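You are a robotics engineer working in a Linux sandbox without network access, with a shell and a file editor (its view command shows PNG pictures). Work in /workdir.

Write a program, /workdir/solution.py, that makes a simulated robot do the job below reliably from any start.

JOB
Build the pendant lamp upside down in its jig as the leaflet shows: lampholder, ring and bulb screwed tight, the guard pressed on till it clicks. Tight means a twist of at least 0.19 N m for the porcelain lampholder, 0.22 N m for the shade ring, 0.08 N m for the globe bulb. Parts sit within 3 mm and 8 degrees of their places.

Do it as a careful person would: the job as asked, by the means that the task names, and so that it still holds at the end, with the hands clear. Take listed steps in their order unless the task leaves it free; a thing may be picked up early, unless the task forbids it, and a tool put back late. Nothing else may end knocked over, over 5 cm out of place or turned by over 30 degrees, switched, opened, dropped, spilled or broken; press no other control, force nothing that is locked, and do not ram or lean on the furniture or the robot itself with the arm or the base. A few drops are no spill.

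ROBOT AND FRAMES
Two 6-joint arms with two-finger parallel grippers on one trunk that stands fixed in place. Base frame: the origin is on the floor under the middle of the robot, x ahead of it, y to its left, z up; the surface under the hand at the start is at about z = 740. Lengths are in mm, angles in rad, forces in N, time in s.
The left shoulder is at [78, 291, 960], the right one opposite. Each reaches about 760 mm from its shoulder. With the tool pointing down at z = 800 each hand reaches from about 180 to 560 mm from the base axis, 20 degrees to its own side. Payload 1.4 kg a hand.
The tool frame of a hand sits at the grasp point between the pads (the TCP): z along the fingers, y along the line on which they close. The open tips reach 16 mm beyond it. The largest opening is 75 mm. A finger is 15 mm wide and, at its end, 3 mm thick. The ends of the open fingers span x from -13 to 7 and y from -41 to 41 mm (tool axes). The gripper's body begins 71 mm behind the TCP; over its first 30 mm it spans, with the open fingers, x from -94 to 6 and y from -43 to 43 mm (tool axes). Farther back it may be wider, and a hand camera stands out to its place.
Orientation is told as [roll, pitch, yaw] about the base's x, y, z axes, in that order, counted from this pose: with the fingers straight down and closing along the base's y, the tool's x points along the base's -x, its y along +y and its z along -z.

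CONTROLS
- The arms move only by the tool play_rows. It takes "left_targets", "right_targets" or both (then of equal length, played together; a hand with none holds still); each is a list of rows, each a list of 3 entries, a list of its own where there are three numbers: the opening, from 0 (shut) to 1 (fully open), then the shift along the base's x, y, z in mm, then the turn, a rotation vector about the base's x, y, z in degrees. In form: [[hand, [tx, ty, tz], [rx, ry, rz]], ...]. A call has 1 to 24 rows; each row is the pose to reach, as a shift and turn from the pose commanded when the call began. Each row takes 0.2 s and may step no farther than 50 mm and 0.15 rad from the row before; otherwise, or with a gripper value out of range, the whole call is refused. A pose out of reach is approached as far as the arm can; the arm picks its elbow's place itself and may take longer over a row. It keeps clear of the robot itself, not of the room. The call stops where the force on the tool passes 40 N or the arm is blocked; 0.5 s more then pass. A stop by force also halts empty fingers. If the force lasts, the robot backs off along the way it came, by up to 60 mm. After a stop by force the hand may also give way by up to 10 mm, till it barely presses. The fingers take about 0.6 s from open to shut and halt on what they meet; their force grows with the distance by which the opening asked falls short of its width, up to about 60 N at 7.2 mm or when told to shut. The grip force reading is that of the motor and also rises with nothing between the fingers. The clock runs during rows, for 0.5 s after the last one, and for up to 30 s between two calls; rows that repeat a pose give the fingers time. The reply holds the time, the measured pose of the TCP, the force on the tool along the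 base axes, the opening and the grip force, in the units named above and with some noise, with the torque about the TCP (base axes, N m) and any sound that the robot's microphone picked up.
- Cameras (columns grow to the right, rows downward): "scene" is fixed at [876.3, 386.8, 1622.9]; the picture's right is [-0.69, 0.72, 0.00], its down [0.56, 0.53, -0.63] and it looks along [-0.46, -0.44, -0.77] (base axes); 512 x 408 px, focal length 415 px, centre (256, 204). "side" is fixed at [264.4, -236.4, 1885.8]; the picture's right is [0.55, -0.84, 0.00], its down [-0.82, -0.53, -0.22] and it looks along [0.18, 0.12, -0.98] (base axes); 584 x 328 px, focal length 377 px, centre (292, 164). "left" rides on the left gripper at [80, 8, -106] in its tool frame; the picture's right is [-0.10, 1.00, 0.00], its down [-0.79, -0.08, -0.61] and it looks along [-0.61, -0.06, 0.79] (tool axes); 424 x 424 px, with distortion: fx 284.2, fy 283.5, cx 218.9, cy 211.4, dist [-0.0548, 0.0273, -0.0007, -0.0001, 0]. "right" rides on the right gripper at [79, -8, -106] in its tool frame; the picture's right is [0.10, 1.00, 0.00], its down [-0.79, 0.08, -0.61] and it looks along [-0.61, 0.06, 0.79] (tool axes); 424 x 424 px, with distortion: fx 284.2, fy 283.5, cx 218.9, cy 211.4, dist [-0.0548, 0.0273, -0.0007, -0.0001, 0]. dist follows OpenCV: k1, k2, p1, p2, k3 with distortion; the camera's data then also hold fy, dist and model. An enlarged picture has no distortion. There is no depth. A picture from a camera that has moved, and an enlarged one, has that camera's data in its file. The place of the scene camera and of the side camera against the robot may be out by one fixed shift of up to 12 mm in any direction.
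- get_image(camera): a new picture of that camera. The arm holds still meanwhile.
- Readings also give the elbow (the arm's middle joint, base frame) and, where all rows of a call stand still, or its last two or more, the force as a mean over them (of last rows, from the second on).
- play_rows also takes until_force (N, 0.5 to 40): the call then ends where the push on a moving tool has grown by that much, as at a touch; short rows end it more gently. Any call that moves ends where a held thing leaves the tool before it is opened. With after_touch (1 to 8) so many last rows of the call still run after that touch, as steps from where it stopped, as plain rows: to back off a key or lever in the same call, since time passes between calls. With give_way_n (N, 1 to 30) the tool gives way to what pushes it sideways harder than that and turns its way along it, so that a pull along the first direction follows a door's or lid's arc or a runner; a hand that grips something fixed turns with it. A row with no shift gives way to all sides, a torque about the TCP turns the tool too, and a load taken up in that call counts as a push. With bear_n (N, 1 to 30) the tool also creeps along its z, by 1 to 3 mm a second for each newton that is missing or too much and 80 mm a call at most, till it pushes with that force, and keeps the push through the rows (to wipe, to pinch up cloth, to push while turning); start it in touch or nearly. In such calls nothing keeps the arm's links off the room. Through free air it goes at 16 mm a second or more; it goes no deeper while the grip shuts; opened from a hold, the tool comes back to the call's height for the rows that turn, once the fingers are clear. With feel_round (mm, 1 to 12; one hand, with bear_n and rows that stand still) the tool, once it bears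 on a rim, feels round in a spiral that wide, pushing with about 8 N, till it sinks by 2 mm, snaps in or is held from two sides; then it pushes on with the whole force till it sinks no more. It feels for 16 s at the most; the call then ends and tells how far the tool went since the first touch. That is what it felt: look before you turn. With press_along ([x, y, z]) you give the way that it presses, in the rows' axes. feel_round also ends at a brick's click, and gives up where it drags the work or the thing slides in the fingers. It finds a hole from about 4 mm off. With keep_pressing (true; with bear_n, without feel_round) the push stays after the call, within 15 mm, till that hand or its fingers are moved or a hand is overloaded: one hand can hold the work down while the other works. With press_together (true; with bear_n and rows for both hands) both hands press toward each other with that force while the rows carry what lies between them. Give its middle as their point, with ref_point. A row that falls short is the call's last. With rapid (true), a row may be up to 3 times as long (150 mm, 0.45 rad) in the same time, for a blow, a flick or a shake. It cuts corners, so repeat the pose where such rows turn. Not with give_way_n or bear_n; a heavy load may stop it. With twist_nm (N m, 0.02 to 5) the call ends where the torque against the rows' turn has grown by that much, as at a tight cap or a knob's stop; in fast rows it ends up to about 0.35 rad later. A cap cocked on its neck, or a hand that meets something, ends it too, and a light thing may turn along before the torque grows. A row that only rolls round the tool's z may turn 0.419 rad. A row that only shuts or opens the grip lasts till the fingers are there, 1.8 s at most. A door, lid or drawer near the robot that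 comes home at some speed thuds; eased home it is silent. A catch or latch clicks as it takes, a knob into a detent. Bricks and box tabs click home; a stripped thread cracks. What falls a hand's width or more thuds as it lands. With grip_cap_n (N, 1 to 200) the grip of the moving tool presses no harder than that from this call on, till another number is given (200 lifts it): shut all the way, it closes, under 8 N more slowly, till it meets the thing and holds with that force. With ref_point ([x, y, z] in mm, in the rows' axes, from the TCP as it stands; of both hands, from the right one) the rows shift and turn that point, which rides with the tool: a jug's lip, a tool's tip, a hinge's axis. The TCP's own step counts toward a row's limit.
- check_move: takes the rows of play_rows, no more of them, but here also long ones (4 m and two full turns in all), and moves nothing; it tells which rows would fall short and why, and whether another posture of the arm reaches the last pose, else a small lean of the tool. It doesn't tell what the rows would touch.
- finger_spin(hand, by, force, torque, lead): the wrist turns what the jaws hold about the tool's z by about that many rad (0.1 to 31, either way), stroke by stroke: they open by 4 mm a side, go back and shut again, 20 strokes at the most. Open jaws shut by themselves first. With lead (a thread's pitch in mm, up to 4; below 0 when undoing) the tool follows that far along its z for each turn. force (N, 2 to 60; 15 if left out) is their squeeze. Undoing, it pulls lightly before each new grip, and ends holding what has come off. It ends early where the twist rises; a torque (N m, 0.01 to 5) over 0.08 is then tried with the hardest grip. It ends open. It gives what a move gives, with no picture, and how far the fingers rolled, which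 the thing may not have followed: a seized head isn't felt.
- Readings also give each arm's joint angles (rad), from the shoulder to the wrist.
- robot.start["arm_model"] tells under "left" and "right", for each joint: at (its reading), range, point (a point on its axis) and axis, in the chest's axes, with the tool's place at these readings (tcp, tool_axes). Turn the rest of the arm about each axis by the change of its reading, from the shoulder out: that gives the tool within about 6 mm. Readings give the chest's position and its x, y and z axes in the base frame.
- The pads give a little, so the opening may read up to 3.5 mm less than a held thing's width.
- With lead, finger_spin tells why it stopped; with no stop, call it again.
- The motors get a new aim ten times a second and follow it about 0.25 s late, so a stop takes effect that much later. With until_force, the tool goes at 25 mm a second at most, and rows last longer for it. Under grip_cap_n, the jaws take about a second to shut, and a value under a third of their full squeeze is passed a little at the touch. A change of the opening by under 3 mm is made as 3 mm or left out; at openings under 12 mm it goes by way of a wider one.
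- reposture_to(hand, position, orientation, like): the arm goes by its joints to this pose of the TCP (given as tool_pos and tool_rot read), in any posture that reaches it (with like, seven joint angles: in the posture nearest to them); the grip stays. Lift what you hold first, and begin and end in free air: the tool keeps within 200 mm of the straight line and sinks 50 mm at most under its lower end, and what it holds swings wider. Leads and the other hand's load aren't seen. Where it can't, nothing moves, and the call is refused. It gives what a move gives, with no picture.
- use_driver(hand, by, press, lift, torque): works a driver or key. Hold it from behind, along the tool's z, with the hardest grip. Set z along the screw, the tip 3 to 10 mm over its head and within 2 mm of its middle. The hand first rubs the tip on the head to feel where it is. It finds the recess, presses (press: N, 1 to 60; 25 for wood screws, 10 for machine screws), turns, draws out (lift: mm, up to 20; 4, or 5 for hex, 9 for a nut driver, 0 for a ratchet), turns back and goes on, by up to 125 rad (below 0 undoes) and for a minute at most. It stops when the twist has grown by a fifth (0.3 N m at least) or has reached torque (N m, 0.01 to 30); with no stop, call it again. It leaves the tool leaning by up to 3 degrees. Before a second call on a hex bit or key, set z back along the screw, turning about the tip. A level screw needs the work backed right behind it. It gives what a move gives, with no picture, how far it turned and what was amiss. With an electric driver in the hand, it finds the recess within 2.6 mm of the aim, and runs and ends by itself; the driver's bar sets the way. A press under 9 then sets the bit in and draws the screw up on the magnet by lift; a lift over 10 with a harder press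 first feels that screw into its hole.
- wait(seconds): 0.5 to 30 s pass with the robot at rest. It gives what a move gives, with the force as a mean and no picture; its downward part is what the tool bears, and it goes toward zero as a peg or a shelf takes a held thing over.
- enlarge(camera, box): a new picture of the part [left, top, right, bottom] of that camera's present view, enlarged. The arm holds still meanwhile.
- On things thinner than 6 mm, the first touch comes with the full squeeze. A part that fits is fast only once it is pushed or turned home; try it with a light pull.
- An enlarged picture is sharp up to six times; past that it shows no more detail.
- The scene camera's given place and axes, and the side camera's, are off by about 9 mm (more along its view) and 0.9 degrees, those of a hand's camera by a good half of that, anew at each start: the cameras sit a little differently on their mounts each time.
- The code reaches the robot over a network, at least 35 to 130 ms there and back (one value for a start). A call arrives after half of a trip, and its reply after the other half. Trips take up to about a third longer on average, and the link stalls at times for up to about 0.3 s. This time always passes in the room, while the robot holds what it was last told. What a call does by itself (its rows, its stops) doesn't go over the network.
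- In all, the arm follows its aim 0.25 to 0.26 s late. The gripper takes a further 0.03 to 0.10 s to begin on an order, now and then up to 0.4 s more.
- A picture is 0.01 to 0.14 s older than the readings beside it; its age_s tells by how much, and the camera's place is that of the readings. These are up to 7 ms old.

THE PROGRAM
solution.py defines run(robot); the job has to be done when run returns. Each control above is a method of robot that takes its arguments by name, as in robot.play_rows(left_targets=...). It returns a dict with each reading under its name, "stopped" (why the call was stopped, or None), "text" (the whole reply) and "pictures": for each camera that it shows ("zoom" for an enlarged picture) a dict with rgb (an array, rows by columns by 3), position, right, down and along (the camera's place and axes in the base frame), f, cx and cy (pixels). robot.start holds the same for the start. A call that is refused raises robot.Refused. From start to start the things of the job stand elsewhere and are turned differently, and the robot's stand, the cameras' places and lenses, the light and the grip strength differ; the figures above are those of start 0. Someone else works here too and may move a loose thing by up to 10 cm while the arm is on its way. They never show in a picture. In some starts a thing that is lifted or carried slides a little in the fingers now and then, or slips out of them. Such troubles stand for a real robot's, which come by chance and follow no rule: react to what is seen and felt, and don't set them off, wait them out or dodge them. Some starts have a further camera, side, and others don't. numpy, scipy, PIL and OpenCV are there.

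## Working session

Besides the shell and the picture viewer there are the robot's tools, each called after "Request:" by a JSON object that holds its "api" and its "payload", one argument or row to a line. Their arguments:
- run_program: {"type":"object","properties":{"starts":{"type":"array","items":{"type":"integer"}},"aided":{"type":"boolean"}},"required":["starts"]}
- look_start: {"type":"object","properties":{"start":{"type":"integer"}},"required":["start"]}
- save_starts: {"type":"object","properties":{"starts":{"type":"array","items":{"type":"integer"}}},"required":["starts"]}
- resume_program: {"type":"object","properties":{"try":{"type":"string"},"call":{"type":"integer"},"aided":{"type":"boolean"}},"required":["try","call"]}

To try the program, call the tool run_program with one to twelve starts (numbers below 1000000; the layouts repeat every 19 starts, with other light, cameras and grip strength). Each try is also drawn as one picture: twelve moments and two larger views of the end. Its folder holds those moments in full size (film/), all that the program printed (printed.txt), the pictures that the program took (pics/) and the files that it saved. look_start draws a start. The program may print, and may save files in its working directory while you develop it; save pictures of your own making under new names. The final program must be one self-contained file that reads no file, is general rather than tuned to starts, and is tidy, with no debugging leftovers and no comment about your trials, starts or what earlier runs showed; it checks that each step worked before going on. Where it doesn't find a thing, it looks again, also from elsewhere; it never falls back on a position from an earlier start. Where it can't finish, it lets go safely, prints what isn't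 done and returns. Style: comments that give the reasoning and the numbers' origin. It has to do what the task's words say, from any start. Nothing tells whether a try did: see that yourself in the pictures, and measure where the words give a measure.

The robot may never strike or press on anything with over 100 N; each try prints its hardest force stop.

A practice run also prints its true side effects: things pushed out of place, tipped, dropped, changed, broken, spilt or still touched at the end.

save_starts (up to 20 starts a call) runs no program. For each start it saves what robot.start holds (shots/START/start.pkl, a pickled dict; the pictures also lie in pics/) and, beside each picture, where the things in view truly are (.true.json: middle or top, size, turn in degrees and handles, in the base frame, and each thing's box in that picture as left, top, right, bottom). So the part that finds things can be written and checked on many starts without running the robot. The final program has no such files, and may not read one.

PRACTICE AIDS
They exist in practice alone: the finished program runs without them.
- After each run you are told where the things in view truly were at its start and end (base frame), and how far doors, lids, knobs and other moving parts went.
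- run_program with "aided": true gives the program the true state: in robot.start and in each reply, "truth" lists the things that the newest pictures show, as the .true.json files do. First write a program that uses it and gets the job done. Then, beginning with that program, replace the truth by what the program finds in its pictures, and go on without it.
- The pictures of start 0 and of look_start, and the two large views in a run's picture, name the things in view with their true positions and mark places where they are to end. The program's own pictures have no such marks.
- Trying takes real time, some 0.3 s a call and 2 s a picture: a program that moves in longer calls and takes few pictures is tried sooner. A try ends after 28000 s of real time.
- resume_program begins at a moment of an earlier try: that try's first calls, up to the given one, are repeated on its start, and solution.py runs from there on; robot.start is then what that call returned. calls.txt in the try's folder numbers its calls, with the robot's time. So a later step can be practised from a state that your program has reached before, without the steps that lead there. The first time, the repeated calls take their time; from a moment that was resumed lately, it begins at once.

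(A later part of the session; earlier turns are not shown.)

```bash
cd /workdir && ls -la . src exp tools && wc -l src/*.py
```

```text
.:
total 120
drwxr-xr-x 10 agent agent  4096 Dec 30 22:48 .
drwxr-xr-x 22 root  root   4096 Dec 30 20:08 ..
drwxr-xr-x  2 agent agent  4096 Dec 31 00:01 __pycache__
drwxr-xr-x  2 agent agent  4096 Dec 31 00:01 exp
drwxr-xr-x  2 agent agent  4096 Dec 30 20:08 pics
drwxr-xr-x 40 agent agent  4096 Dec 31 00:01 runs
drwxr-xr-x 21 agent agent  4096 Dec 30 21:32 shots
-rw-r--r--  1 agent agent 70008 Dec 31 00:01 solution.py
drwxr-xr-x  2 agent agent  4096 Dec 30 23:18 src
drwxr-xr-x  3 agent agent  4096 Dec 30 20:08 start0
drwxr-xr-x  2 agent agent  4096 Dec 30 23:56 tools

exp:
total 56
drwxr-xr-x  2 agent agent 4096 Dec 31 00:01 .
drwxr-xr-x 10 agent agent 4096 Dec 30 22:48 ..
-rw-r--r--  1 agent agent 1112 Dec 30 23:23 e1.py
-rw-r--r--  1 agent agent 1322 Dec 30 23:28 e2.py
-rw-r--r--  1 agent agent 2003 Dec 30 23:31 e3.py
-rw-r--r--  1 agent agent  830 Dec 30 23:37 e4.py
-rw-r--r--  1 agent agent 1123 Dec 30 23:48 e5.py
-rw-r--r--  1 agent agent 1071 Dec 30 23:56 e6.py
-rw-r--r--  1 agent agent 1537 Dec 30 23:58 e7.py
-rw-r--r--  1 agent agent 2177 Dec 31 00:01 e8.py
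-rw-r--r--  1 agent agent  152 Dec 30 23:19 look.py
-rw-r--r--  1 agent agent  793 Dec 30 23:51 shapes.py
-rw-r--r--  1 agent agent  677 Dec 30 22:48 survey.py
-rw-r--r--  1 agent agent 1434 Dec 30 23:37 turn.py

src:
total 88
drwxr-xr-x  2 agent agent  4096 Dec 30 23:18 .
drwxr-xr-x 10 agent agent  4096 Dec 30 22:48 ..
-rw-r--r--  1 agent agent   405 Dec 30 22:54 00_head.py
-rw-r--r--  1 agent agent 10426 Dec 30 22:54 10_geometry.py
-rw-r--r--  1 agent agent  4474 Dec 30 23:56 20_parts.py
-rw-r--r--  1 agent agent 11496 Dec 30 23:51 30_vision.py
-rw-r--r--  1 agent agent  8844 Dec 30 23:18 40_arm.py
-rw-r--r--  1 agent agent  5054 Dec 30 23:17 50_bench.py
-rw-r--r--  1 agent agent 12049 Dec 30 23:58 60_finding.py
-rw-r--r--  1 agent agent 10520 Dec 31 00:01 70_handling.py

tools:
total 80
drwxr-xr-x  2 agent agent  4096 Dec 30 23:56 .
drwxr-xr-x 10 agent agent  4096 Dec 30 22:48 ..
-rwxr-xr-x  1 agent agent   284 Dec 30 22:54 build.sh
-rw-r--r--  1 agent agent  1885 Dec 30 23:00 dev.py
-rw-r--r--  1 agent agent   372 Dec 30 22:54 fits.py
-rw-r--r--  1 agent agent  1239 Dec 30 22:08 geofit.py
-rw-r--r--  1 agent agent  3408 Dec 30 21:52 kin0.py
-rw-r--r--  1 agent agent 26413 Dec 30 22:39 layouts.pkl
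-rw-r--r--  1 agent agent   711 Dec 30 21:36 mont.py
-rw-r--r--  1 agent agent   160 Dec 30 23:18 plan_test.py
-rw-r--r--  1 agent agent  4565 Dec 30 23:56 shapefit.py
-rw-r--r--  1 agent agent  4563 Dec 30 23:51 tap.py
   14 src/00_head.py
  245 src/10_geometry.py
   89 src/20_parts.py
  222 src/30_vision.py
  173 src/40_arm.py
   97 src/50_bench.py
  227 src/60_finding.py
  197 src/70_handling.py
 1264 total
```

```bash
cd /workdir && cat src/00_head.py src/10_geometry.py src/20_parts.py
```

```text
"""Build the pendant lamp upside down in its jig."""
from collections import namedtuple
from functools import cached_property, partial
from itertools import product

import cv2
import numpy as np
from numpy.linalg import norm
from scipy import ndimage
from scipy.interpolate import PchipInterpolator
from scipy.optimize import least_squares
from scipy.spatial.transform import Rotation

RAD = np.pi / 180

# ---------------------------------------------------------------------------
# Frames and the arm's kinematics. Most of these work on whole stacks of poses.
# ---------------------------------------------------------------------------

TABLE = 740.0                      # height of the table top, from the task sheet
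UP = np.array([0.0, 0.0, 1.0])
DOWN = np.diag([-1.0, 1.0, -1.0])  # the tool's axes when its orientation reads zero


def rot_about(axis, angle):
    i, j = (axis + 1) % 3, (axis + 2) % 3
    rot = np.zeros(np.shape(angle) + (3, 3))
    rot[..., axis, axis] = 1
    rot[..., i, i] = rot[..., j, j] = np.cos(angle)
    rot[..., j, i], rot[..., i, j] = np.sin(angle), -np.sin(angle)
    return rot


rot_x, rot_y, rot_z = (partial(rot_about, axis) for axis in range(3))


def rot_of(vector):
    return Rotation.from_rotvec(np.array(vector, float)).as_matrix()


def vector_of(rot):
    return Rotation.from_matrix(np.array(rot)).as_rotvec()


def rotate(rot, v):
    return (rot @ np.asarray(v, float)[..., None])[..., 0]


def unit(v):
    return v / (norm(v, axis=-1, keepdims=True) + 1e-12)


def angle_between(a, b):
    """In degrees."""
    return np.degrees(np.arctan2(norm(np.cross(a, b), axis=-1), np.sum(a * b, -1)))


def swing(a, b):
    """The smallest rotation that takes direction a to direction b."""
    return rot_of(unit(np.cross(a, b)) * angle_between(a, b) * RAD)


class Pose:
    """A frame: its origin p and its axes R (as columns) in the frame above."""

    def __init__(self, p=(0, 0, 0), R=np.eye(3)):
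        stack = np.broadcast_shapes(np.shape(p)[:-1], np.shape(R)[:-2])
        self.p, self.R = np.zeros(stack + (3,)) + p, np.zeros(stack + (3, 3)) + R

    def __getitem__(self, index):
        return Pose(self.p[index], self.R[index])

    def __mul__(self, other):
        return Pose(self.p + rotate(self.R, other.p), self.R @ other.R)

    def inv(self):
        back = self.R.swapaxes(-1, -2)
        return Pose(-rotate(back, self.p), back)

    def out(self, points):
        """Points of this frame in the frame above."""
        turned = np.asarray(points, float) @ self.R.swapaxes(-1, -2)
        return turned + (self.p[..., None, :] if np.ndim(points) > 1 else self.p)

    def into(self, points):
        return (np.asarray(points, float) - self.p) @ self.R

    def shifted(self, by):
        return Pose(self.p + by, self.R)

    def turned(self, rot, about):
        return Pose(about + rotate(rot, self.p - about), rot @ self.R)

    def spun(self, degrees):
        """Turned about its own z."""
        return Pose(self.p, self.R @ rot_z(np.asarray(degrees) * RAD))

    def toward(self, other, parts):
        """The poses at these parts (0 to 1) of the straight way to another pose."""
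        turns = rot_of(np.multiply.outer(parts, vector_of(other.R @ self.R.T)))
        return Pose(self.p + np.multiply.outer(parts, other.p - self.p), turns @ self.R)

    @property
    def axis(self):
        return self.R[..., 2]


# Link lengths, read off robot.start["arm_model"]; both arms are alike. The TCP lies
# 44 mm beside the last joint's axis, on the camera's side.
SHOULDER, UPPER_ARM, WRIST = 20.0, 264.0, 73.9
FOREARM = np.array([-60.0, 0.0, 245.0])
HAND = np.array([44.2, 0.0, 166.3])
# The joints' ranges. The elbow is kept 12 degrees short of straight, where a
# millimetre of reach would take a wide swing of the joints.
LOW = np.array([-2.58, -1.535, 0.45, -1.535, -1.535, -2.059])
HIGH = np.array([2.58, 2.059, 3.0, 1.535, 1.535, 2.059])


def links(q):
    """The frames of the elbow, the wrist and the tool at joint angles q, measured from
    the first joint's axis at shoulder height."""
    pan = rot_z(q[..., 0])
    upper = pan @ rot_y(q[..., 1])
    elbow = Pose(pan[..., 0] * SHOULDER + upper[..., 2] * UPPER_ARM, upper @ rot_y(q[..., 2]))
    wrist = Pose(elbow.out(FOREARM), elbow.R @ rot_y(q[..., 3]))
    hand = wrist.R @ rot_x(q[..., 4]) @ rot_z(q[..., 5])
    return elbow, wrist, Pose(wrist.p + wrist.axis * WRIST + hand @ HAND, hand)


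def joints(tool):
    """The inverse of links, elbow up. Beyond the arm's reach the elbow comes out
    straight, which is outside its range above."""
    w = tool.p - tool.R @ HAND
    pan = np.arctan2(w[..., 1], w[..., 0])
    m = rot_z(-pan) @ tool.R
    pitch = np.arctan2(m[..., 0, 2], m[..., 2, 2]) % (2 * np.pi)
    r = np.hypot(w[..., 0], w[..., 1]) - SHOULDER - WRIST * np.sin(pitch)
    z = w[..., 2] - WRIST * np.cos(pitch)
    fore = norm(FOREARM)
    bend = np.arccos(np.clip((r * r + z * z - UPPER_ARM ** 2 - fore ** 2) / (2 * UPPER_ARM * fore), -1, 1))
    lift = np.arctan2(r, z) - np.arctan2(fore * np.sin(bend), UPPER_ARM + fore * np.cos(bend))
    elbow = bend + np.arctan2(-FOREARM[0], FOREARM[2])
    return np.stack([pan, lift, elbow, pitch - lift - elbow,
                     np.arcsin(np.clip(-m[..., 1, 2], -1, 1)), np.arctan2(m[..., 1, 0], m[..., 1, 1])], -1)


# ---------------------------------------------------------------------------
# Solids: each gives its distance from points, and the edges that an eye would see
# ---------------------------------------------------------------------------

def polygon_edges(corners, step=1.5):
    """Points along a closed polygon, and the direction of the edge at each."""
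    points, along = [], []
    for a, b in zip(corners, np.roll(corners, -1, 0)):
        n = max(2, int(norm(b - a) / step))
        points.append(a + np.outer((np.arange(n) + 0.5) / n, b - a))
        along.append(np.tile(unit(b - a), (n, 1)))
    return np.vstack(points), np.vstack(along)


def circle(radius, z, n, start=0.0):
    a = start + np.arange(n) * 2 * np.pi / n
    return np.c_[radius * np.cos(a), radius * np.sin(a), np.full(n, float(z))]


class Turned:
    """A solid of revolution about z.

    The profile runs anticlockwise through (radius, height) corners. A corner with a
    third entry is a crease that shows in pictures even where it is no silhouette.
    """
    CELL, PAD = 0.5, 60.0

    def __init__(self, profile):
        self.corners = np.array([c[:2] for c in profile], float)
        self.crease = np.array([len(c) > 2 for c in profile])
        self.radius, self.height = self.corners.max(0)
        size = (np.array([self.height + 2 * self.PAD, self.radius + self.PAD]) / self.CELL).astype(int)
        inside = np.zeros(size, np.uint8)
        cv2.fillPoly(inside, [np.round((self.corners + [0, self.PAD]) / self.CELL * 16).astype(np.int32)], 1, shift=4)
        depth = ndimage.distance_transform_edt(inside) - 1
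        self.grid = self.CELL * np.where(inside, -depth, ndimage.distance_transform_edt(1 - inside))

    @cached_property
    def skin(self):
        """Points all over its corners."""
        return np.vstack([circle(r, z, int(r / 3) + 8) for r, z in self.corners])

    def distance(self, points):
        """True within PAD of the solid; farther off it gives PAD or more."""
        rows, columns = self.grid.shape
        row = np.clip((points[..., 2] + self.PAD) / self.CELL + 0.5, 0, rows - 1)
        column = np.minimum(np.hypot(points[..., 0], points[..., 1]) / self.CELL + 0.5, columns - 1)
        return self.grid[row.astype(int), column.astype(int)]

    def edges(self, eye):
        a, step = self.corners, np.roll(self.corners, -1, 0) - self.corners
        normal = unit(np.c_[step[:, 1], -step[:, 0]])
        reach, bearing = np.hypot(eye[0], eye[1]), np.arctan2(eye[1], eye[0])
        # A face is turned to the eye where slope * cos(angle - bearing) + rest > 0.
        slope = normal[:, 0] * reach
        rest = normal[:, 1] * (eye[2] - a[:, 1]) - normal[:, 0] * a[:, 0]
        ring = circle(1.0, 0, 180, bearing)
        facing = slope[:, None] * np.cos(np.arange(180) * 2 * RAD) + rest[:, None] > 0
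        before = np.roll(facing, 1, 0)
        convex = (np.roll(normal, 1, 0) * step).sum(1) < 0
        shows = ((facing != before) & convex[:, None]) | (facing & before & self.crease[:, None])
        i, j = np.nonzero(shows & (a[:, :1] > 1))
        points, along = [ring[j] * a[i, :1] + UP * a[i, 1:]], [np.cross(UP, ring[j])]
        for k in np.nonzero((np.abs(rest) < np.abs(slope)) & (normal[:, 0] > 0))[0]:
            n = int(norm(step[k]) / 1.5) + 1
            rz = a[k] + np.outer((np.arange(n) + 0.5) / n, step[k])
            for side in (-1, 1):
                out = rot_z(bearing + side * np.arccos(-rest[k] / slope[k]))[:, 0]
                points.append(out * rz[:, :1] + UP * rz[:, 1:])
                along.append(np.tile(unit(out * step[k, 0] + UP * step[k, 1]), (n, 1)))
        return np.vstack(points), np.vstack(along)


class Prism:
    """An upright prism over a convex polygon, whose corners run anticlockwise."""

    def __init__(self, corners, bottom, top):
        self.corners = np.array(corners, float)[:, :2] @ np.eye(2, 3)
        self.normals = unit(np.cross(np.roll(self.corners, -1, 0) - self.corners, UP))
        self.radius, self.bottom, self.height = norm(self.corners, axis=1).max(), bottom, top

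    def distance(self, points):
        aside = (points @ self.normals.T - (self.corners * self.normals).sum(1)).max(-1)
        beyond = np.maximum(points[..., 2] - self.height, self.bottom - points[..., 2])
        return np.where((aside > 0) & (beyond > 0), np.hypot(aside, beyond), np.maximum(aside, beyond))

    def edges(self, eye):
        low, high = self.corners + UP * self.bottom, self.corners + UP * self.height
        found = [polygon_edges(c) for c in [low, high, *np.stack([low, high], 1)]]
        return np.vstack([f[0] for f in found]), np.vstack([f[1] for f in found])


def box(length, width, height):
    return Prism(np.array([(-1, -1), (1, -1), (1, 1), (-1, 1)]) * [length / 2, width / 2], 0, height)


class Group:
    """Several solids as one, with marks on them (outlines of holes and screw heads)."""

    def __init__(self, solids, marks=()):
        self.solids, self.marks = solids, [polygon_edges(m) for m in marks]
        self.radius, self.height = max(s.radius for s in solids), max(s.height for s in solids)

    @cached_property
    def skin(self):
        return np.vstack([s.skin for s in self.solids])

    def distance(self, points):
        return np.min([s.distance(points) for s in self.solids], 0)

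    def edges(self, eye):
        found = [s.edges(eye) for s in self.solids] + self.marks
        return np.vstack([f[0] for f in found]), np.vstack([f[1] for f in found])

# ---------------------------------------------------------------------------
# The things. Their sizes were measured in close pictures; z runs from the end that
# is lowest in the finished lamp.
# ---------------------------------------------------------------------------

def smooth(radii, heights, n):
    z = np.linspace(heights[0], heights[-1], n)
    return list(zip(PchipInterpolator(heights, radii)(z), z))


BOWL = smooth([46, 66.8, 76.1, 87.5, 95.3, 99.7, 100], [0, 8, 18, 30, 45, 60, 75], 16)
GLOBE = [(23.5 * np.cos(a), 62.5 + 23.5 * np.sin(a)) for a in np.linspace(0.1, np.pi / 2, 12)]
HOOP = Turned([(103, 0), (105.5, 0), (105.5, 10.8, 1), (95.2, 10.8, 1), (95.2, 8.2), (103, 8.2)])
HUB = Turned([(0, 41), (12.6, 41), (12.6, 61.5), (11, 63, 1), (0, 63)])
BOSS_TOP = 41.0

SHAPES = {
    "jig": Group([box(140, 160, 17), Turned([(0, 17), (38, 17, 1), (38, BOSS_TOP, 1), (0, BOSS_TOP)])],
                 [circle(13.2, BOSS_TOP, 6)] + [circle(4.1, 17.5, 12) + [x, y, 0] for x in (-56, 56) for y in (-66, 66)]),
    "block": Group([box(190, 72, 30)], [circle(14.1, 30, 30) + [x, 0, 0] for x in (-50, 50)]),
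    "cup": Turned([(0, 0), (9.5, 0), (12.1, 2.6), (12.1, 20), (22.7, 20), (27, 24, 1), (27, 60, 1), (19, 60, 1),
                   (17.4, 57.5), (17.4, 38), (0, 38)]),
    "lampholder": Turned([(0, 0), (16, 0), (17, 1.1), (17, 15), (27, 15), (27, 20, 1), (20, 20),
                          (20, 54.3), (18, 58), (15, 58), (13.4, 56), (13.4, 36), (0, 36)]),
    "gasket": Turned([(21.1, 0), (28, 0), (28, 7, 1), (21.1, 7), (20.6, 6.5, 1), (20.6, 0.5)]),
    "shade": Turned([(21.1, 0)] + BOWL[:-1] + [(100, 75, 1)] + [(r - 1.5, z) for r, z in BOWL[:0:-1]]
                    + [(45.2, 2, 1), (21.1, 2, 1)]),
    "ring": Turned([(21.9, 0), (28, 0), (28, 15.1, 1), (21.9, 15.1), (20.75, 14), (20.75, 1.1)]),
    "bulb": Turned([(0, 0), (7.2, 0), (13.1, 4.2), (13.1, 22.6, 1)]
                   + smooth([13.9, 14.6, 17.1, 20.4, 22.75, 23.5], [23.1, 30, 38, 46, 54, 62.5], 15) + GLOBE),
    "guard": Group([HOOP, HUB]),
}
# What a hand has to keep clear of, where that is more than shows: the guard's six wires
# are taken as a closed shell.
BULK = {**SHAPES, "guard": Group([HOOP, HUB, Turned([(12, 41), (60, 34), (88, 20), (98, 5), (103, 10), (92, 27),
                                                     (64, 40), (12, 46)])])}

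# The leans (degrees of a thing's z from upright) at which it can come to rest.
LEANS = {"cup": (0, 90, 56, 180), "lampholder": (0, 102, 55, 180), "bulb": (80, 0)}

# Colours as bounds on log(red / green), log(blue / green) and log brightness, each less
# that of the wood, which takes out the light and the camera's cast.
COLOURS = {
    "white": ((-0.27, 0.13, -0.45), (0.0, 0.42, 2)),
    "black": ((-0.5, 0.10, -5), (0.03, 0.9, -0.6)),
    "red": ((0.35, -0.5, -1.8), (3, 0.25, 0.4)),
    "brass": ((-0.2, -3, -0.9), (0.25, -0.13, 2)),
    "brown": ((0.05, -0.14, -1.4), (0.3, 0.14, -0.4)),
    "hollow": ((0.02, -0.5, -2.8), (0.35, -0.02, -0.65)),
}

# How a thing shows from above: in its colour all round a circle of one radius at some
# height, and not so on circles of other radii.
Patch = namedtuple("Patch", "colour height radius clear")
PATCHES = {
    "jig": Patch("brown", 17, 60, (24, 125)),
    "block": Patch("hollow", 30, 7, (24,)),
    "cup": Patch("black", 38, 15, (52,)),
    "lampholder": Patch("white", 28, 18, (46,)),
    "gasket": Patch("red", 5, 24.5, (10, 38)),
    "shade": Patch("white", 75, 70, (118,)),
    "ring": Patch("brass", 10, 24.5, (8, 42)),
    "bulb": Patch("white", 30, 11, (44,)),
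    "guard": Patch("brass", 8, 100, (82, 118)),
}


class Thing:
    def __init__(self, kind, pose, shape=None):
        self.kind, self.pose = kind, pose
        self.shape, self.bulk = shape or SHAPES[kind], shape or BULK[kind]

    @property
    def middle(self):
        return self.pose.out(UP * self.shape.height / 2)

    @property
    def size(self):
        """The radius of a ball about its middle that holds it."""
        return np.hypot(self.shape.radius, self.shape.height / 2)


def resting(kind, spot, lean=0, heading=0):
    """The pose of a part that rests on the table with its middle over a spot."""
    R = rot_z(heading * RAD) @ rot_y(lean * RAD)
    r, z = np.hypot(*BULK[kind].skin[:, :2].T), BULK[kind].skin[:, 2]
    foot = np.asarray(spot) - R[:, 2] * SHAPES[kind].height / 2
    return Pose([foot[0], foot[1], TABLE - np.min(z * R[2, 2] - r * np.sin(lean * RAD))], R)
```

```bash
cd /workdir && cat src/30_vision.py src/40_arm.py
```

```text
# ---------------------------------------------------------------------------
# Pictures: fitting a solid's outline to the edges in them
# ---------------------------------------------------------------------------

class View:
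    """An enlarged (so undistorted) picture that an arm took at joint angles q, with a mask
    of what the robot's own fingers leave free."""

    def __init__(self, picture, arm, q):
        self.rgb = picture["rgb"].astype(np.float32)
        self.f = picture["f"]
        self.centre = np.array([picture["cx"], picture["cy"]]) - 0.5
        self.arm, self.q, self.camera = arm, q, arm.camera(q)
        self.free = np.zeros(self.rgb.shape[:2], np.uint8)
        self.free[3:-3, 3:-3] = 1
        # Colour steps count more than steps in brightness, which shadows make too.
        mix = np.array([[0.33, 0.33, 0.33], [1.2, -1.2, 0], [0, 1.2, -1.2]], np.float32)
        blurred = cv2.GaussianBlur(self.rgb, (0, 0), 0.9) @ mix.T
        level = cv2.GaussianBlur(blurred[..., 0], (0, 0), 8)[..., None] + 25
        self.slope_u = cv2.Sobel(blurred, cv2.CV_32F, 1, 0) / (8 * level)
        self.slope_v = cv2.Sobel(blurred, cv2.CV_32F, 0, 1) / (8 * level)
        red, green, blue = cv2.split(np.log(cv2.GaussianBlur(self.rgb, (0, 0), 0.7) + 8))
        self.tone = cv2.merge([red - green, blue - green, (red + green + blue) / 3])

    def project(self, points):
        c = self.camera.into(points)
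        return c[..., :2] / np.maximum(c[..., 2:], 1.0) * self.f + self.centre

    def scale_at(self, point):
        """Pixels per millimetre at a point."""
        return self.f / max(self.camera.into(point)[2], 1.0)

    def hide(self, points):
        """Mask the convex hull of points."""
        hull = cv2.convexHull(np.clip(self.project(points), -4000, 4000).astype(np.int32))
        cv2.fillConvexPoly(self.free, hull, 0)

    def is_free(self, uv):
        return sample(self.free, uv, cv2.INTER_NEAREST) > 0

    def shows(self, colour):
        low, high = np.array(COLOURS[colour]) + self.arm.wood
        return np.all((self.tone > low) & (self.tone < high), -1).astype(np.float32)

    @cached_property
    def edge_maps(self):
        """For eight directions, at half size, how much each place looks like an edge
        (0 to 1). What is hidden counts a little, as it speaks neither for nor against."""
        maps = []
        for nu, nv, _ in circle(1, 0, 16)[:8].astype(np.float32):
            step = norm(self.slope_u * nu + self.slope_v * nv, axis=-1) - norm(self.slope_u * nv - self.slope_v * nu, axis=-1)
            step = cv2.dilate(np.maximum(step, 0), np.ones((3, 3)))
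            merit = np.where(self.free, step ** 2 / (step ** 2 + (1.5 * EDGE) ** 2), 0.2)
            maps.append(cv2.GaussianBlur(merit[::2, ::2], (0, 0), 0.7))
        return maps

    def edge_strength(self, uv, normal):
        """How sharply the colour steps along the normals, less its step across them."""
        du, dv = sample(self.slope_u, uv), sample(self.slope_v, uv)
        nu, nv = normal[..., :1], normal[..., 1:]
        return np.maximum(norm(du * nu + dv * nv, axis=-1) - norm(du * nv - dv * nu, axis=-1), 0)


def sample(image, uv, mode=cv2.INTER_LINEAR):
    """The image's values at the pixels uv; zero outside it."""
    grid = np.asarray(uv, np.float32).reshape(len(uv), -1, 2)
    values = cv2.remap(image, grid[..., 0], grid[..., 1], mode)
    return values.reshape(np.shape(uv)[:-1] + image.shape[2:])


def outline(view, solid, pose, others=()):
    """The solid's edge points that the view can show, about one in every four pixels,
    their normals in the picture, and whether each has the solid itself behind it.
    others are (solid, pose) pairs that may hide it."""
    points, along = solid.edges(pose.into(view.camera.p))
    points, along = pose.out(points), along @ pose.R.T
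    uv = view.project(points)
    keep = np.unique(np.floor(uv / 4) @ [1, 4096], return_index=True)[1]
    points, along = points[keep], along[keep]
    steps = np.r_[1.5:30:1.5, 30:200:2.5]
    rays = unit(view.camera.p - points)[:, None] * steps[:, None]
    # A ray starts on the surface; farther on, a near miss counts as a hit, so that the
    # steps can't jump a thin wall.
    limit = np.where(steps < 16, -0.3, 0.4)
    seen = np.all(solid.distance(pose.into(points[:, None] + rays)) > limit, 1)
    for other, place in others:
        seen &= other.distance(place.into(points[:, None] + rays)).min(1) > 0.7
    points, along, rays = points[seen], along[seen], rays[seen]
    plane = np.cross(along, points - view.camera.p) @ view.camera.R
    return points, unit(plane[:, :2]), np.any(solid.distance(pose.into(points[:, None] - rays)) < limit, 1)


# A colour step of 1.5 % of the brightness per pixel is about what wood grain and noise
# reach; a part's edge is several times stronger.
EDGE = 0.015


def best_shift(view, points, normals, within):
    """The shift (mm, across the view) that lays the outline on the most edges."""
    scale = view.scale_at(points.mean(0))
    reach = int(within * scale / 2) + 1
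    bins = np.round(np.arctan2(normals[:, 1], normals[:, 0]) / np.pi * 8).astype(int) % 8
    uv = np.round(view.project(points) / 2).astype(int)
    size = np.array(view.free.shape[::-1]) // 2
    usable = np.all((uv > -reach) & (uv < size + reach), 1)
    votes = np.zeros((2 * reach + 1, 2 * reach + 1), np.float32)
    for b in set(bins):
        merit = np.pad(view.edge_maps[b], 2 * reach, constant_values=0.2)
        for u, v in uv[usable & (bins == b)] + reach:
            votes += merit[v:v + 2 * reach + 1, u:u + 2 * reach + 1]
    v, u = np.unravel_index(votes.argmax(), votes.shape)
    return view.camera.R[:, :2] @ (np.array([u, v]) - reach) * 2 / scale


def match_edges(view, points, normals, spread):
    """For each outline point, the offset (pixels) of the likeliest edge along its
    normal, and that edge's strength (zero where the point is masked or finds none)."""
    reach = int(2.5 * spread) + 2
    offsets = np.arange(-reach, reach + 0.1, 0.5)
    uv = view.project(points)[:, None] + normals[:, None] * offsets[:, None]
    side = np.c_[-normals[:, 1], normals[:, 0]][:, None]
    strength = np.mean([view.edge_strength(uv + k * side, normals[:, None]) for k in (-1.5, 0, 1.5)], 0)
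    strength = ndimage.gaussian_filter1d(strength, 1.0, axis=1)
    left, mid, right = strength[:, :-2], strength[:, 1:-1], strength[:, 2:]
    peak = (mid >= left) & (mid > right) & view.is_free(uv)[:, 1:-1]
    merit = peak * mid / (mid + 3 * EDGE) * np.exp(-0.5 * (offsets[1:-1] / spread) ** 2)
    pick = np.arange(len(points)), merit.argmax(1)
    fraction = (left[pick] - right[pick]) / np.minimum(left[pick] - 2 * mid[pick] + right[pick], -1e-9) / 2
    return offsets[1:-1][pick[1]] + 0.5 * np.clip(fraction, -1, 1), mid[pick] * peak[pick]


Fit = namedtuple("Fit", "pose support count covariance")


def fit_pose(views, solid, pose, slack, search=0.0, others=()):
    """Move a solid from a guessed pose till its outline lies on the pictures' edges.

    slack: how far the guess may be off, as shifts along (mm) and turns about (degrees)
    the frame's x, y and z. search: first look for the outline within so many mm.
    The support of the result is the share of its outline that lies on an edge.
    """
    slack = np.array(slack, float) * [1, 1, 1, RAD, RAD, RAD] + 1e-6
    middle = UP * solid.height / 2
    if search:
        points, normals, _ = outline(views[0], solid, pose, others)
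        if len(points) >= 10:
            shift = best_shift(views[0], points, normals, search)
            # Slide along the line of sight to where the guess allows the solid best.
            ray = unit(pose.out(middle) + shift - views[0].camera.p)
            shift -= ray * np.sum(ray * shift / slack[:3] ** 2) / np.sum(ray ** 2 / slack[:3] ** 2)
            pose = pose.shifted(shift)
    moved = np.zeros(6)
    for spread in (8, 6, 5, 4, 3, 2.5, 2, 1.5, 1.5):
        normal_matrix, pull = np.diag(1 / slack ** 2), -moved / slack ** 2
        pivot, hits, count = pose.out(middle), 0, 0
        for view in views:
            points, normals, inner = outline(view, solid, pose, others)
            free = view.is_free(view.project(points)) if len(points) else []
            points, normals, inner = points[free], normals[free], inner[free]
            if len(points) < 10:
                continue
            offset, strength = match_edges(view, points, normals, spread)
            c = view.camera.into(points)
            push = view.f / c[:, 2:] * np.c_[normals, -(normals * c[:, :2]).sum(1) / c[:, 2]] @ view.camera.R.T
            jacobian = np.c_[push, np.cross(points - pivot, push)]
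            # Neighbouring points err alike, so six of them count as one reading to a pixel.
            weight = strength ** 2 / (strength ** 2 + EDGE ** 2) / (1 + (2 * offset / spread) ** 2) / 6
            normal_matrix += jacobian.T @ (jacobian * weight[:, None])
            pull += jacobian.T @ (weight * offset)
            # An inner edge may have like colours on both sides, so a miss there says little.
            hit = (strength > EDGE) & (np.abs(offset) < max(1.5, 0.45 * view.scale_at(pivot)))
            hits += hit.sum()
            count += np.where(inner & ~hit, 0.35, 1).sum()
        step = np.linalg.solve(normal_matrix, pull)
        moved += step
        pose = pose.turned(rot_of(step[3:]), pivot).shifted(step[:3])
    return Fit(pose, hits / max(count, 1), count, np.linalg.inv(normal_matrix))


# ---------------------------------------------------------------------------
# Maps of the table's colours, for finding where to look closer
# ---------------------------------------------------------------------------

CELL = 3.0
# All of the table that either hand can reach.
MAP = np.stack([*np.meshgrid(np.arange(-90, 930, CELL), np.arange(-900, 900, CELL), indexing="ij")], -1) @ np.eye(2, 3) + UP * TABLE


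def wood_tone(views):
    """The table's tone. Most of what is reddish or yellowish is wood, and the table is
    the brighter part of it; the floor is darker."""
    tones = np.vstack([view.tone[view.free > 0][::7] for view in views])
    tones = tones[tones[:, 0] - tones[:, 1] > 0.15]
    return np.median(tones[tones[:, 2] > np.percentile(tones[:, 2], 45)], 0)


def lay_flat(view, colour, height):
    """Where on the map, at some height, the view shows a colour, and where it sees at all."""
    uv = view.project(MAP + UP * height)
    free = view.is_free(uv).astype(np.float32)
    return sample(view.shows(colour), uv) * free, free


def round_mean(image, radius):
    reach = int(radius / CELL) + 2
    kernel = np.maximum(1 - np.abs(np.hypot(*np.mgrid[-reach:reach + 1, -reach:reach + 1]) - radius / CELL), 0)
    return cv2.filter2D(image, -1, kernel / kernel.sum())


def likely_spots(views, patch, count):
    """The places on the table that look most like a patch, as (likeness, point)."""
    flat = [lay_flat(view, patch.colour, patch.height) for view in views]
    shown, free = np.sum(flat, 0)
    share = [round_mean(shown, r) / (round_mean(free, r) + 0.25) for r in (patch.radius, *patch.clear)]
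    likeness = cv2.GaussianBlur(share[0] - np.max(share[1:], 0), (0, 0), 0.7)
    spots = []
    while len(spots) < count and likeness.max() > 0.12:
        spot = MAP[np.unravel_index(likeness.argmax(), likeness.shape)]
        spots.append((likeness.max(), spot))
        likeness[norm(MAP - spot, axis=-1) < max(patch.radius, 35)] = 0
    return spots

# ---------------------------------------------------------------------------
# One arm: its true pose from its readings, its moves and its camera
# ---------------------------------------------------------------------------

OPEN = 75.0  # the largest opening

# The gripper as balls (x, y, z, radius) in the tool frame, measured in pictures of it.
# A finger's y counts from its inner face.
FINGER_END = np.array([(5.5, 1.5, 14.5, 1.5), (-2.5, 1.5, 14.5, 1.5), (4.5, 2.5, 6, 2.5), (-10, 2.5, 5, 2.5),
                       (3, 4, -8, 4), (-9, 4, -8, 4), (-21, 4, -8, 4)])
FINGER_ROOT = np.array([(0, 7, -24, 7), (-18, 7, -24, 7), (-37, 7, -26, 7), (-4, 12, -45, 11), (-26, 12, -45, 11),
                        (-48, 12, -43, 11), (-68, 12, -48, 11), (-85, 12, -53, 11)])
PALM = np.array([(x, y, -67, 13) for x in (-83, -57, -31, -6) for y in (-29, 0, 29)])
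BEHIND = np.array([(-44, 0, -100, 30), (-44, 0, -140, 30), (-85, 0, -90, 14),
                   (20, 0, -113, 8), (50, 0, -113, 8), (81, 0, -114, 19)])
# The wrist's motors in the wrist's frame, and the forearm in the elbow's.
WRIST_BALLS = np.array([(0, 0, 0, 45), (0, 0, 74, 40), (-70, 0, 74, 40)])
FOREARM_BALLS = np.array([(-60, 0, 100, 38), (-60, 0, 170, 38)])
ALL_WAYS = unit(np.array(list(product((-1.0, 0.0, 1.0), repeat=3))))


def finger(balls, opening, side):
    return (balls + [0, opening / 2, 0, 0]) * [1, side, 1, 1]


def camera_pose(picture):
    axes = np.c_[picture["right"], picture["down"], picture["along"]]
    return Pose(picture["position"], Rotation.from_matrix(axes).as_matrix())


class Setback(Exception):
    """A step didn't go as planned."""


class Arm:
    """Joint angles q are always those of the readings; poses are always true ones.

    errors turns the one into the other. It holds the offsets of the six joints, the
    shift (3) and tilt (2) of the arm's stand, and the shift (3) and turn (3) of the
    camera on its mount.
    """

    def __init__(self, robot, name):
        self.robot, self.name, self.reply = robot, name, robot.start
        self.base = robot.start["chest position"] + np.array(robot.start["arm_model"][name]["point"][0]) * [1, 1, 0]
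        self.outward = np.sign(self.base[1])
        picture = robot.start["pictures"][name]
        self.mount = self.pose_as_read().inv() * camera_pose(picture).shifted(-self.base)
        self.lens = {key: picture[key] for key in ("f", "cx", "cy")}
        self.size = len(picture["rgb"])
        self.errors = np.zeros(17)
        self.wood = None     # the table's tone in its camera
        self.opening = OPEN  # as ordered; 0 while it grips
        self.held = None     # the thing in the fingers
        self.hold = None     # its pose in the tool's frame

    def reads(self, what):
        return np.array(self.reply[f"{self.name}_{what}"])

    def pose_as_read(self):
        return Pose(self.reads("tool_pos") - self.base, Rotation.from_euler("xyz", self.reads("tool_rot")).as_matrix() @ DOWN)

    @property
    def q(self):
        return joints(self.pose_as_read())

    @property
    def tool(self):
        return self.frames(self.q)[2]

    def stand(self):
        return Pose(self.base + self.errors[6:9], rot_x(self.errors[9]) @ rot_y(self.errors[10]))

    def frames(self, q):
        stand = self.stand()
        return [stand * frame for frame in links(q + self.errors[:6])]

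    def solve(self, tool):
        return joints(self.stand().inv() * tool) - self.errors[:6]

    def eye(self):
        """The camera's pose in the tool's frame."""
        return self.mount * Pose(self.errors[11:14], rot_of(self.errors[14:]))

    def camera(self, q):
        return self.frames(q)[2] * self.eye()

    def posture(self, pan, radius, height, pitch):
        """Joint angles with the arm swung outward by pan and the fingers pitched outward."""
        turn = rot_z(pan * RAD * self.outward)
        return joints(Pose(turn @ [radius, 0, height - self.base[2]], turn @ rot_y(-pitch * RAD) @ DOWN))

    def range_of(self, point):
        return norm((point - self.base)[..., :2], axis=-1)

    def leeway(self, q):
        """How far (rad) the joints are from their limits, both as read and in truth. The
        arm may swing 65 degrees toward the other one, which is parked beyond that."""
        both = np.stack([q, q + self.errors[:6]])
        return np.minimum(np.minimum(both - LOW, HIGH - both).min((0, -1)), 65 * RAD + q[..., 0] * self.outward)

    def balls(self, q, opening):
        """Centres and radii of the balls that stand for the hand and forearm. The radii
        hold a margin, which grows from nothing at the fingertips."""
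        fingers = [finger(balls, opening, side) for balls in (FINGER_END, FINGER_ROOT) for side in (-1, 1)]
        hand = np.vstack(fingers + [PALM, BEHIND])
        elbow, wrist, tool = self.frames(q)
        centres = np.concatenate([tool.out(hand[:, :3]), wrist.out(WRIST_BALLS[:, :3]), elbow.out(FOREARM_BALLS[:, :3])], -2)
        return centres, np.r_[hand[:, 3] + np.clip(-hand[:, 2] / 20, 0, 5), WRIST_BALLS[:, 3] + 8, FOREARM_BALLS[:, 3] + 8]

    def play(self, path, **how):
        """Play joint angles as rows. Rows count from the commanded pose, which the tool
        trails a little, so counting from the pose as read takes out the last call's lag."""
        here, poses = self.pose_as_read(), links(np.array(path))[2]
        turns = np.degrees(vector_of(poses.R @ here.R.T))
        rows = [[self.opening / OPEN, shift.tolist(), turn.tolist()] for shift, turn in zip(poses.p - here.p, turns)]
        self.reply = self.robot.play_rows(**{self.name + "_targets": rows}, **how)
        if self.held:
            self.held.pose = self.tool * self.hold
        return self.reply["stopped"]

    def follow(self, corners):
        """Go through free air along straight lines in joint space, and come to rest."""
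        corners = np.vstack([self.q, corners])
        fine = np.vstack([np.linspace(a, b, 200) for a, b in zip(corners, corners[1:])])
        tool = links(fine)[2]
        turn = norm(np.diff(tool.R, axis=0), axis=(1, 2)) / np.sqrt(2)
        # A row may step 50 mm and 0.15 rad; these steps leave room for the lag.
        rows = np.r_[0, np.cumsum(np.maximum(norm(np.diff(tool.p, axis=0), axis=1) / 32, turn / 0.11))]
        n = int(rows[-1]) + 2
        path = fine[np.searchsorted(rows, np.linspace(0, rows[-1], n + 1)[1:] - 1e-9)]
        for part in np.array_split(path, n // 22 + 1):
            stopped = self.play(np.vstack([part, part[-1:], part[-1:]]))
            if stopped or norm(self.pose_as_read().p - links(part[-1])[2].p) > 12:
                raise Setback(f"the {self.name} arm was held up on its way")

    def glide(self, goal, step=12.0, rest=2, **how):
        """Take the tool straight to a pose, in rows of a few mm or a third as many degrees."""
        here = self.tool
        n = int(max(norm(goal.p - here.p), 3 * norm(vector_of(goal.R @ here.R.T)) / RAD) / step) + 1
        n = min(n, 24 - rest)
        return self.play(self.solve(here.toward(goal, np.minimum(np.arange(1, n + rest + 1) / n, 1))), **how)

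    def set_jaws(self, opening, force=60):
        """Open to a width, or with opening 0 grip with a force. Returns the width reached."""
        self.opening = min(opening, OPEN)
        self.play([self.q] * 4, grip_cap_n=force)
        return float(self.reads("width"))

    def look(self, point=None, radius=None):
        """A View of a ball about a point, or of all that the camera sees."""
        box = np.array([0, 0, self.size, self.size], float)
        if point is not None:
            c = self.camera(self.q).into(point)
            depth = max(c[2], 50)
            middle = c[:2] / depth * self.lens["f"] + [self.lens["cx"], self.lens["cy"]]
            half = np.clip(radius * norm(c) / depth ** 2 * self.lens["f"], self.size / 10, self.size / 2)
            middle = np.clip(middle, half, self.size - half)
            box = np.r_[middle - half, middle + half]
        picture = self.robot.enlarge(camera=self.name, box=np.round(box).tolist())["pictures"]["zoom"]
        q = joints((camera_pose(picture) * self.mount.inv()).shifted(-self.base))
        view = View(picture, self, q)
        # The mask needs a wider margin as long as the camera's mount is unknown.
        tool, margin = self.frames(q)[2], 1.5 if self.errors.any() else 5.0
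        pieces = [PALM * [1, 4, 1, 1]]  # the fingers' racks stand out sideways
        for side in (-1, 1):
            end, root = (finger(balls, self.reads("width"), side) for balls in (FINGER_END, FINGER_ROOT))
            pieces += [end, np.vstack([end[-3:], root, root[3:] - [0, 0, 18, 0]])]
        for balls in pieces:
            skin = balls[:, None, :3] + (balls[:, None, 3:] + margin) * ALL_WAYS
            view.hide(tool.out(skin.reshape(-1, 3)))
        return view
```

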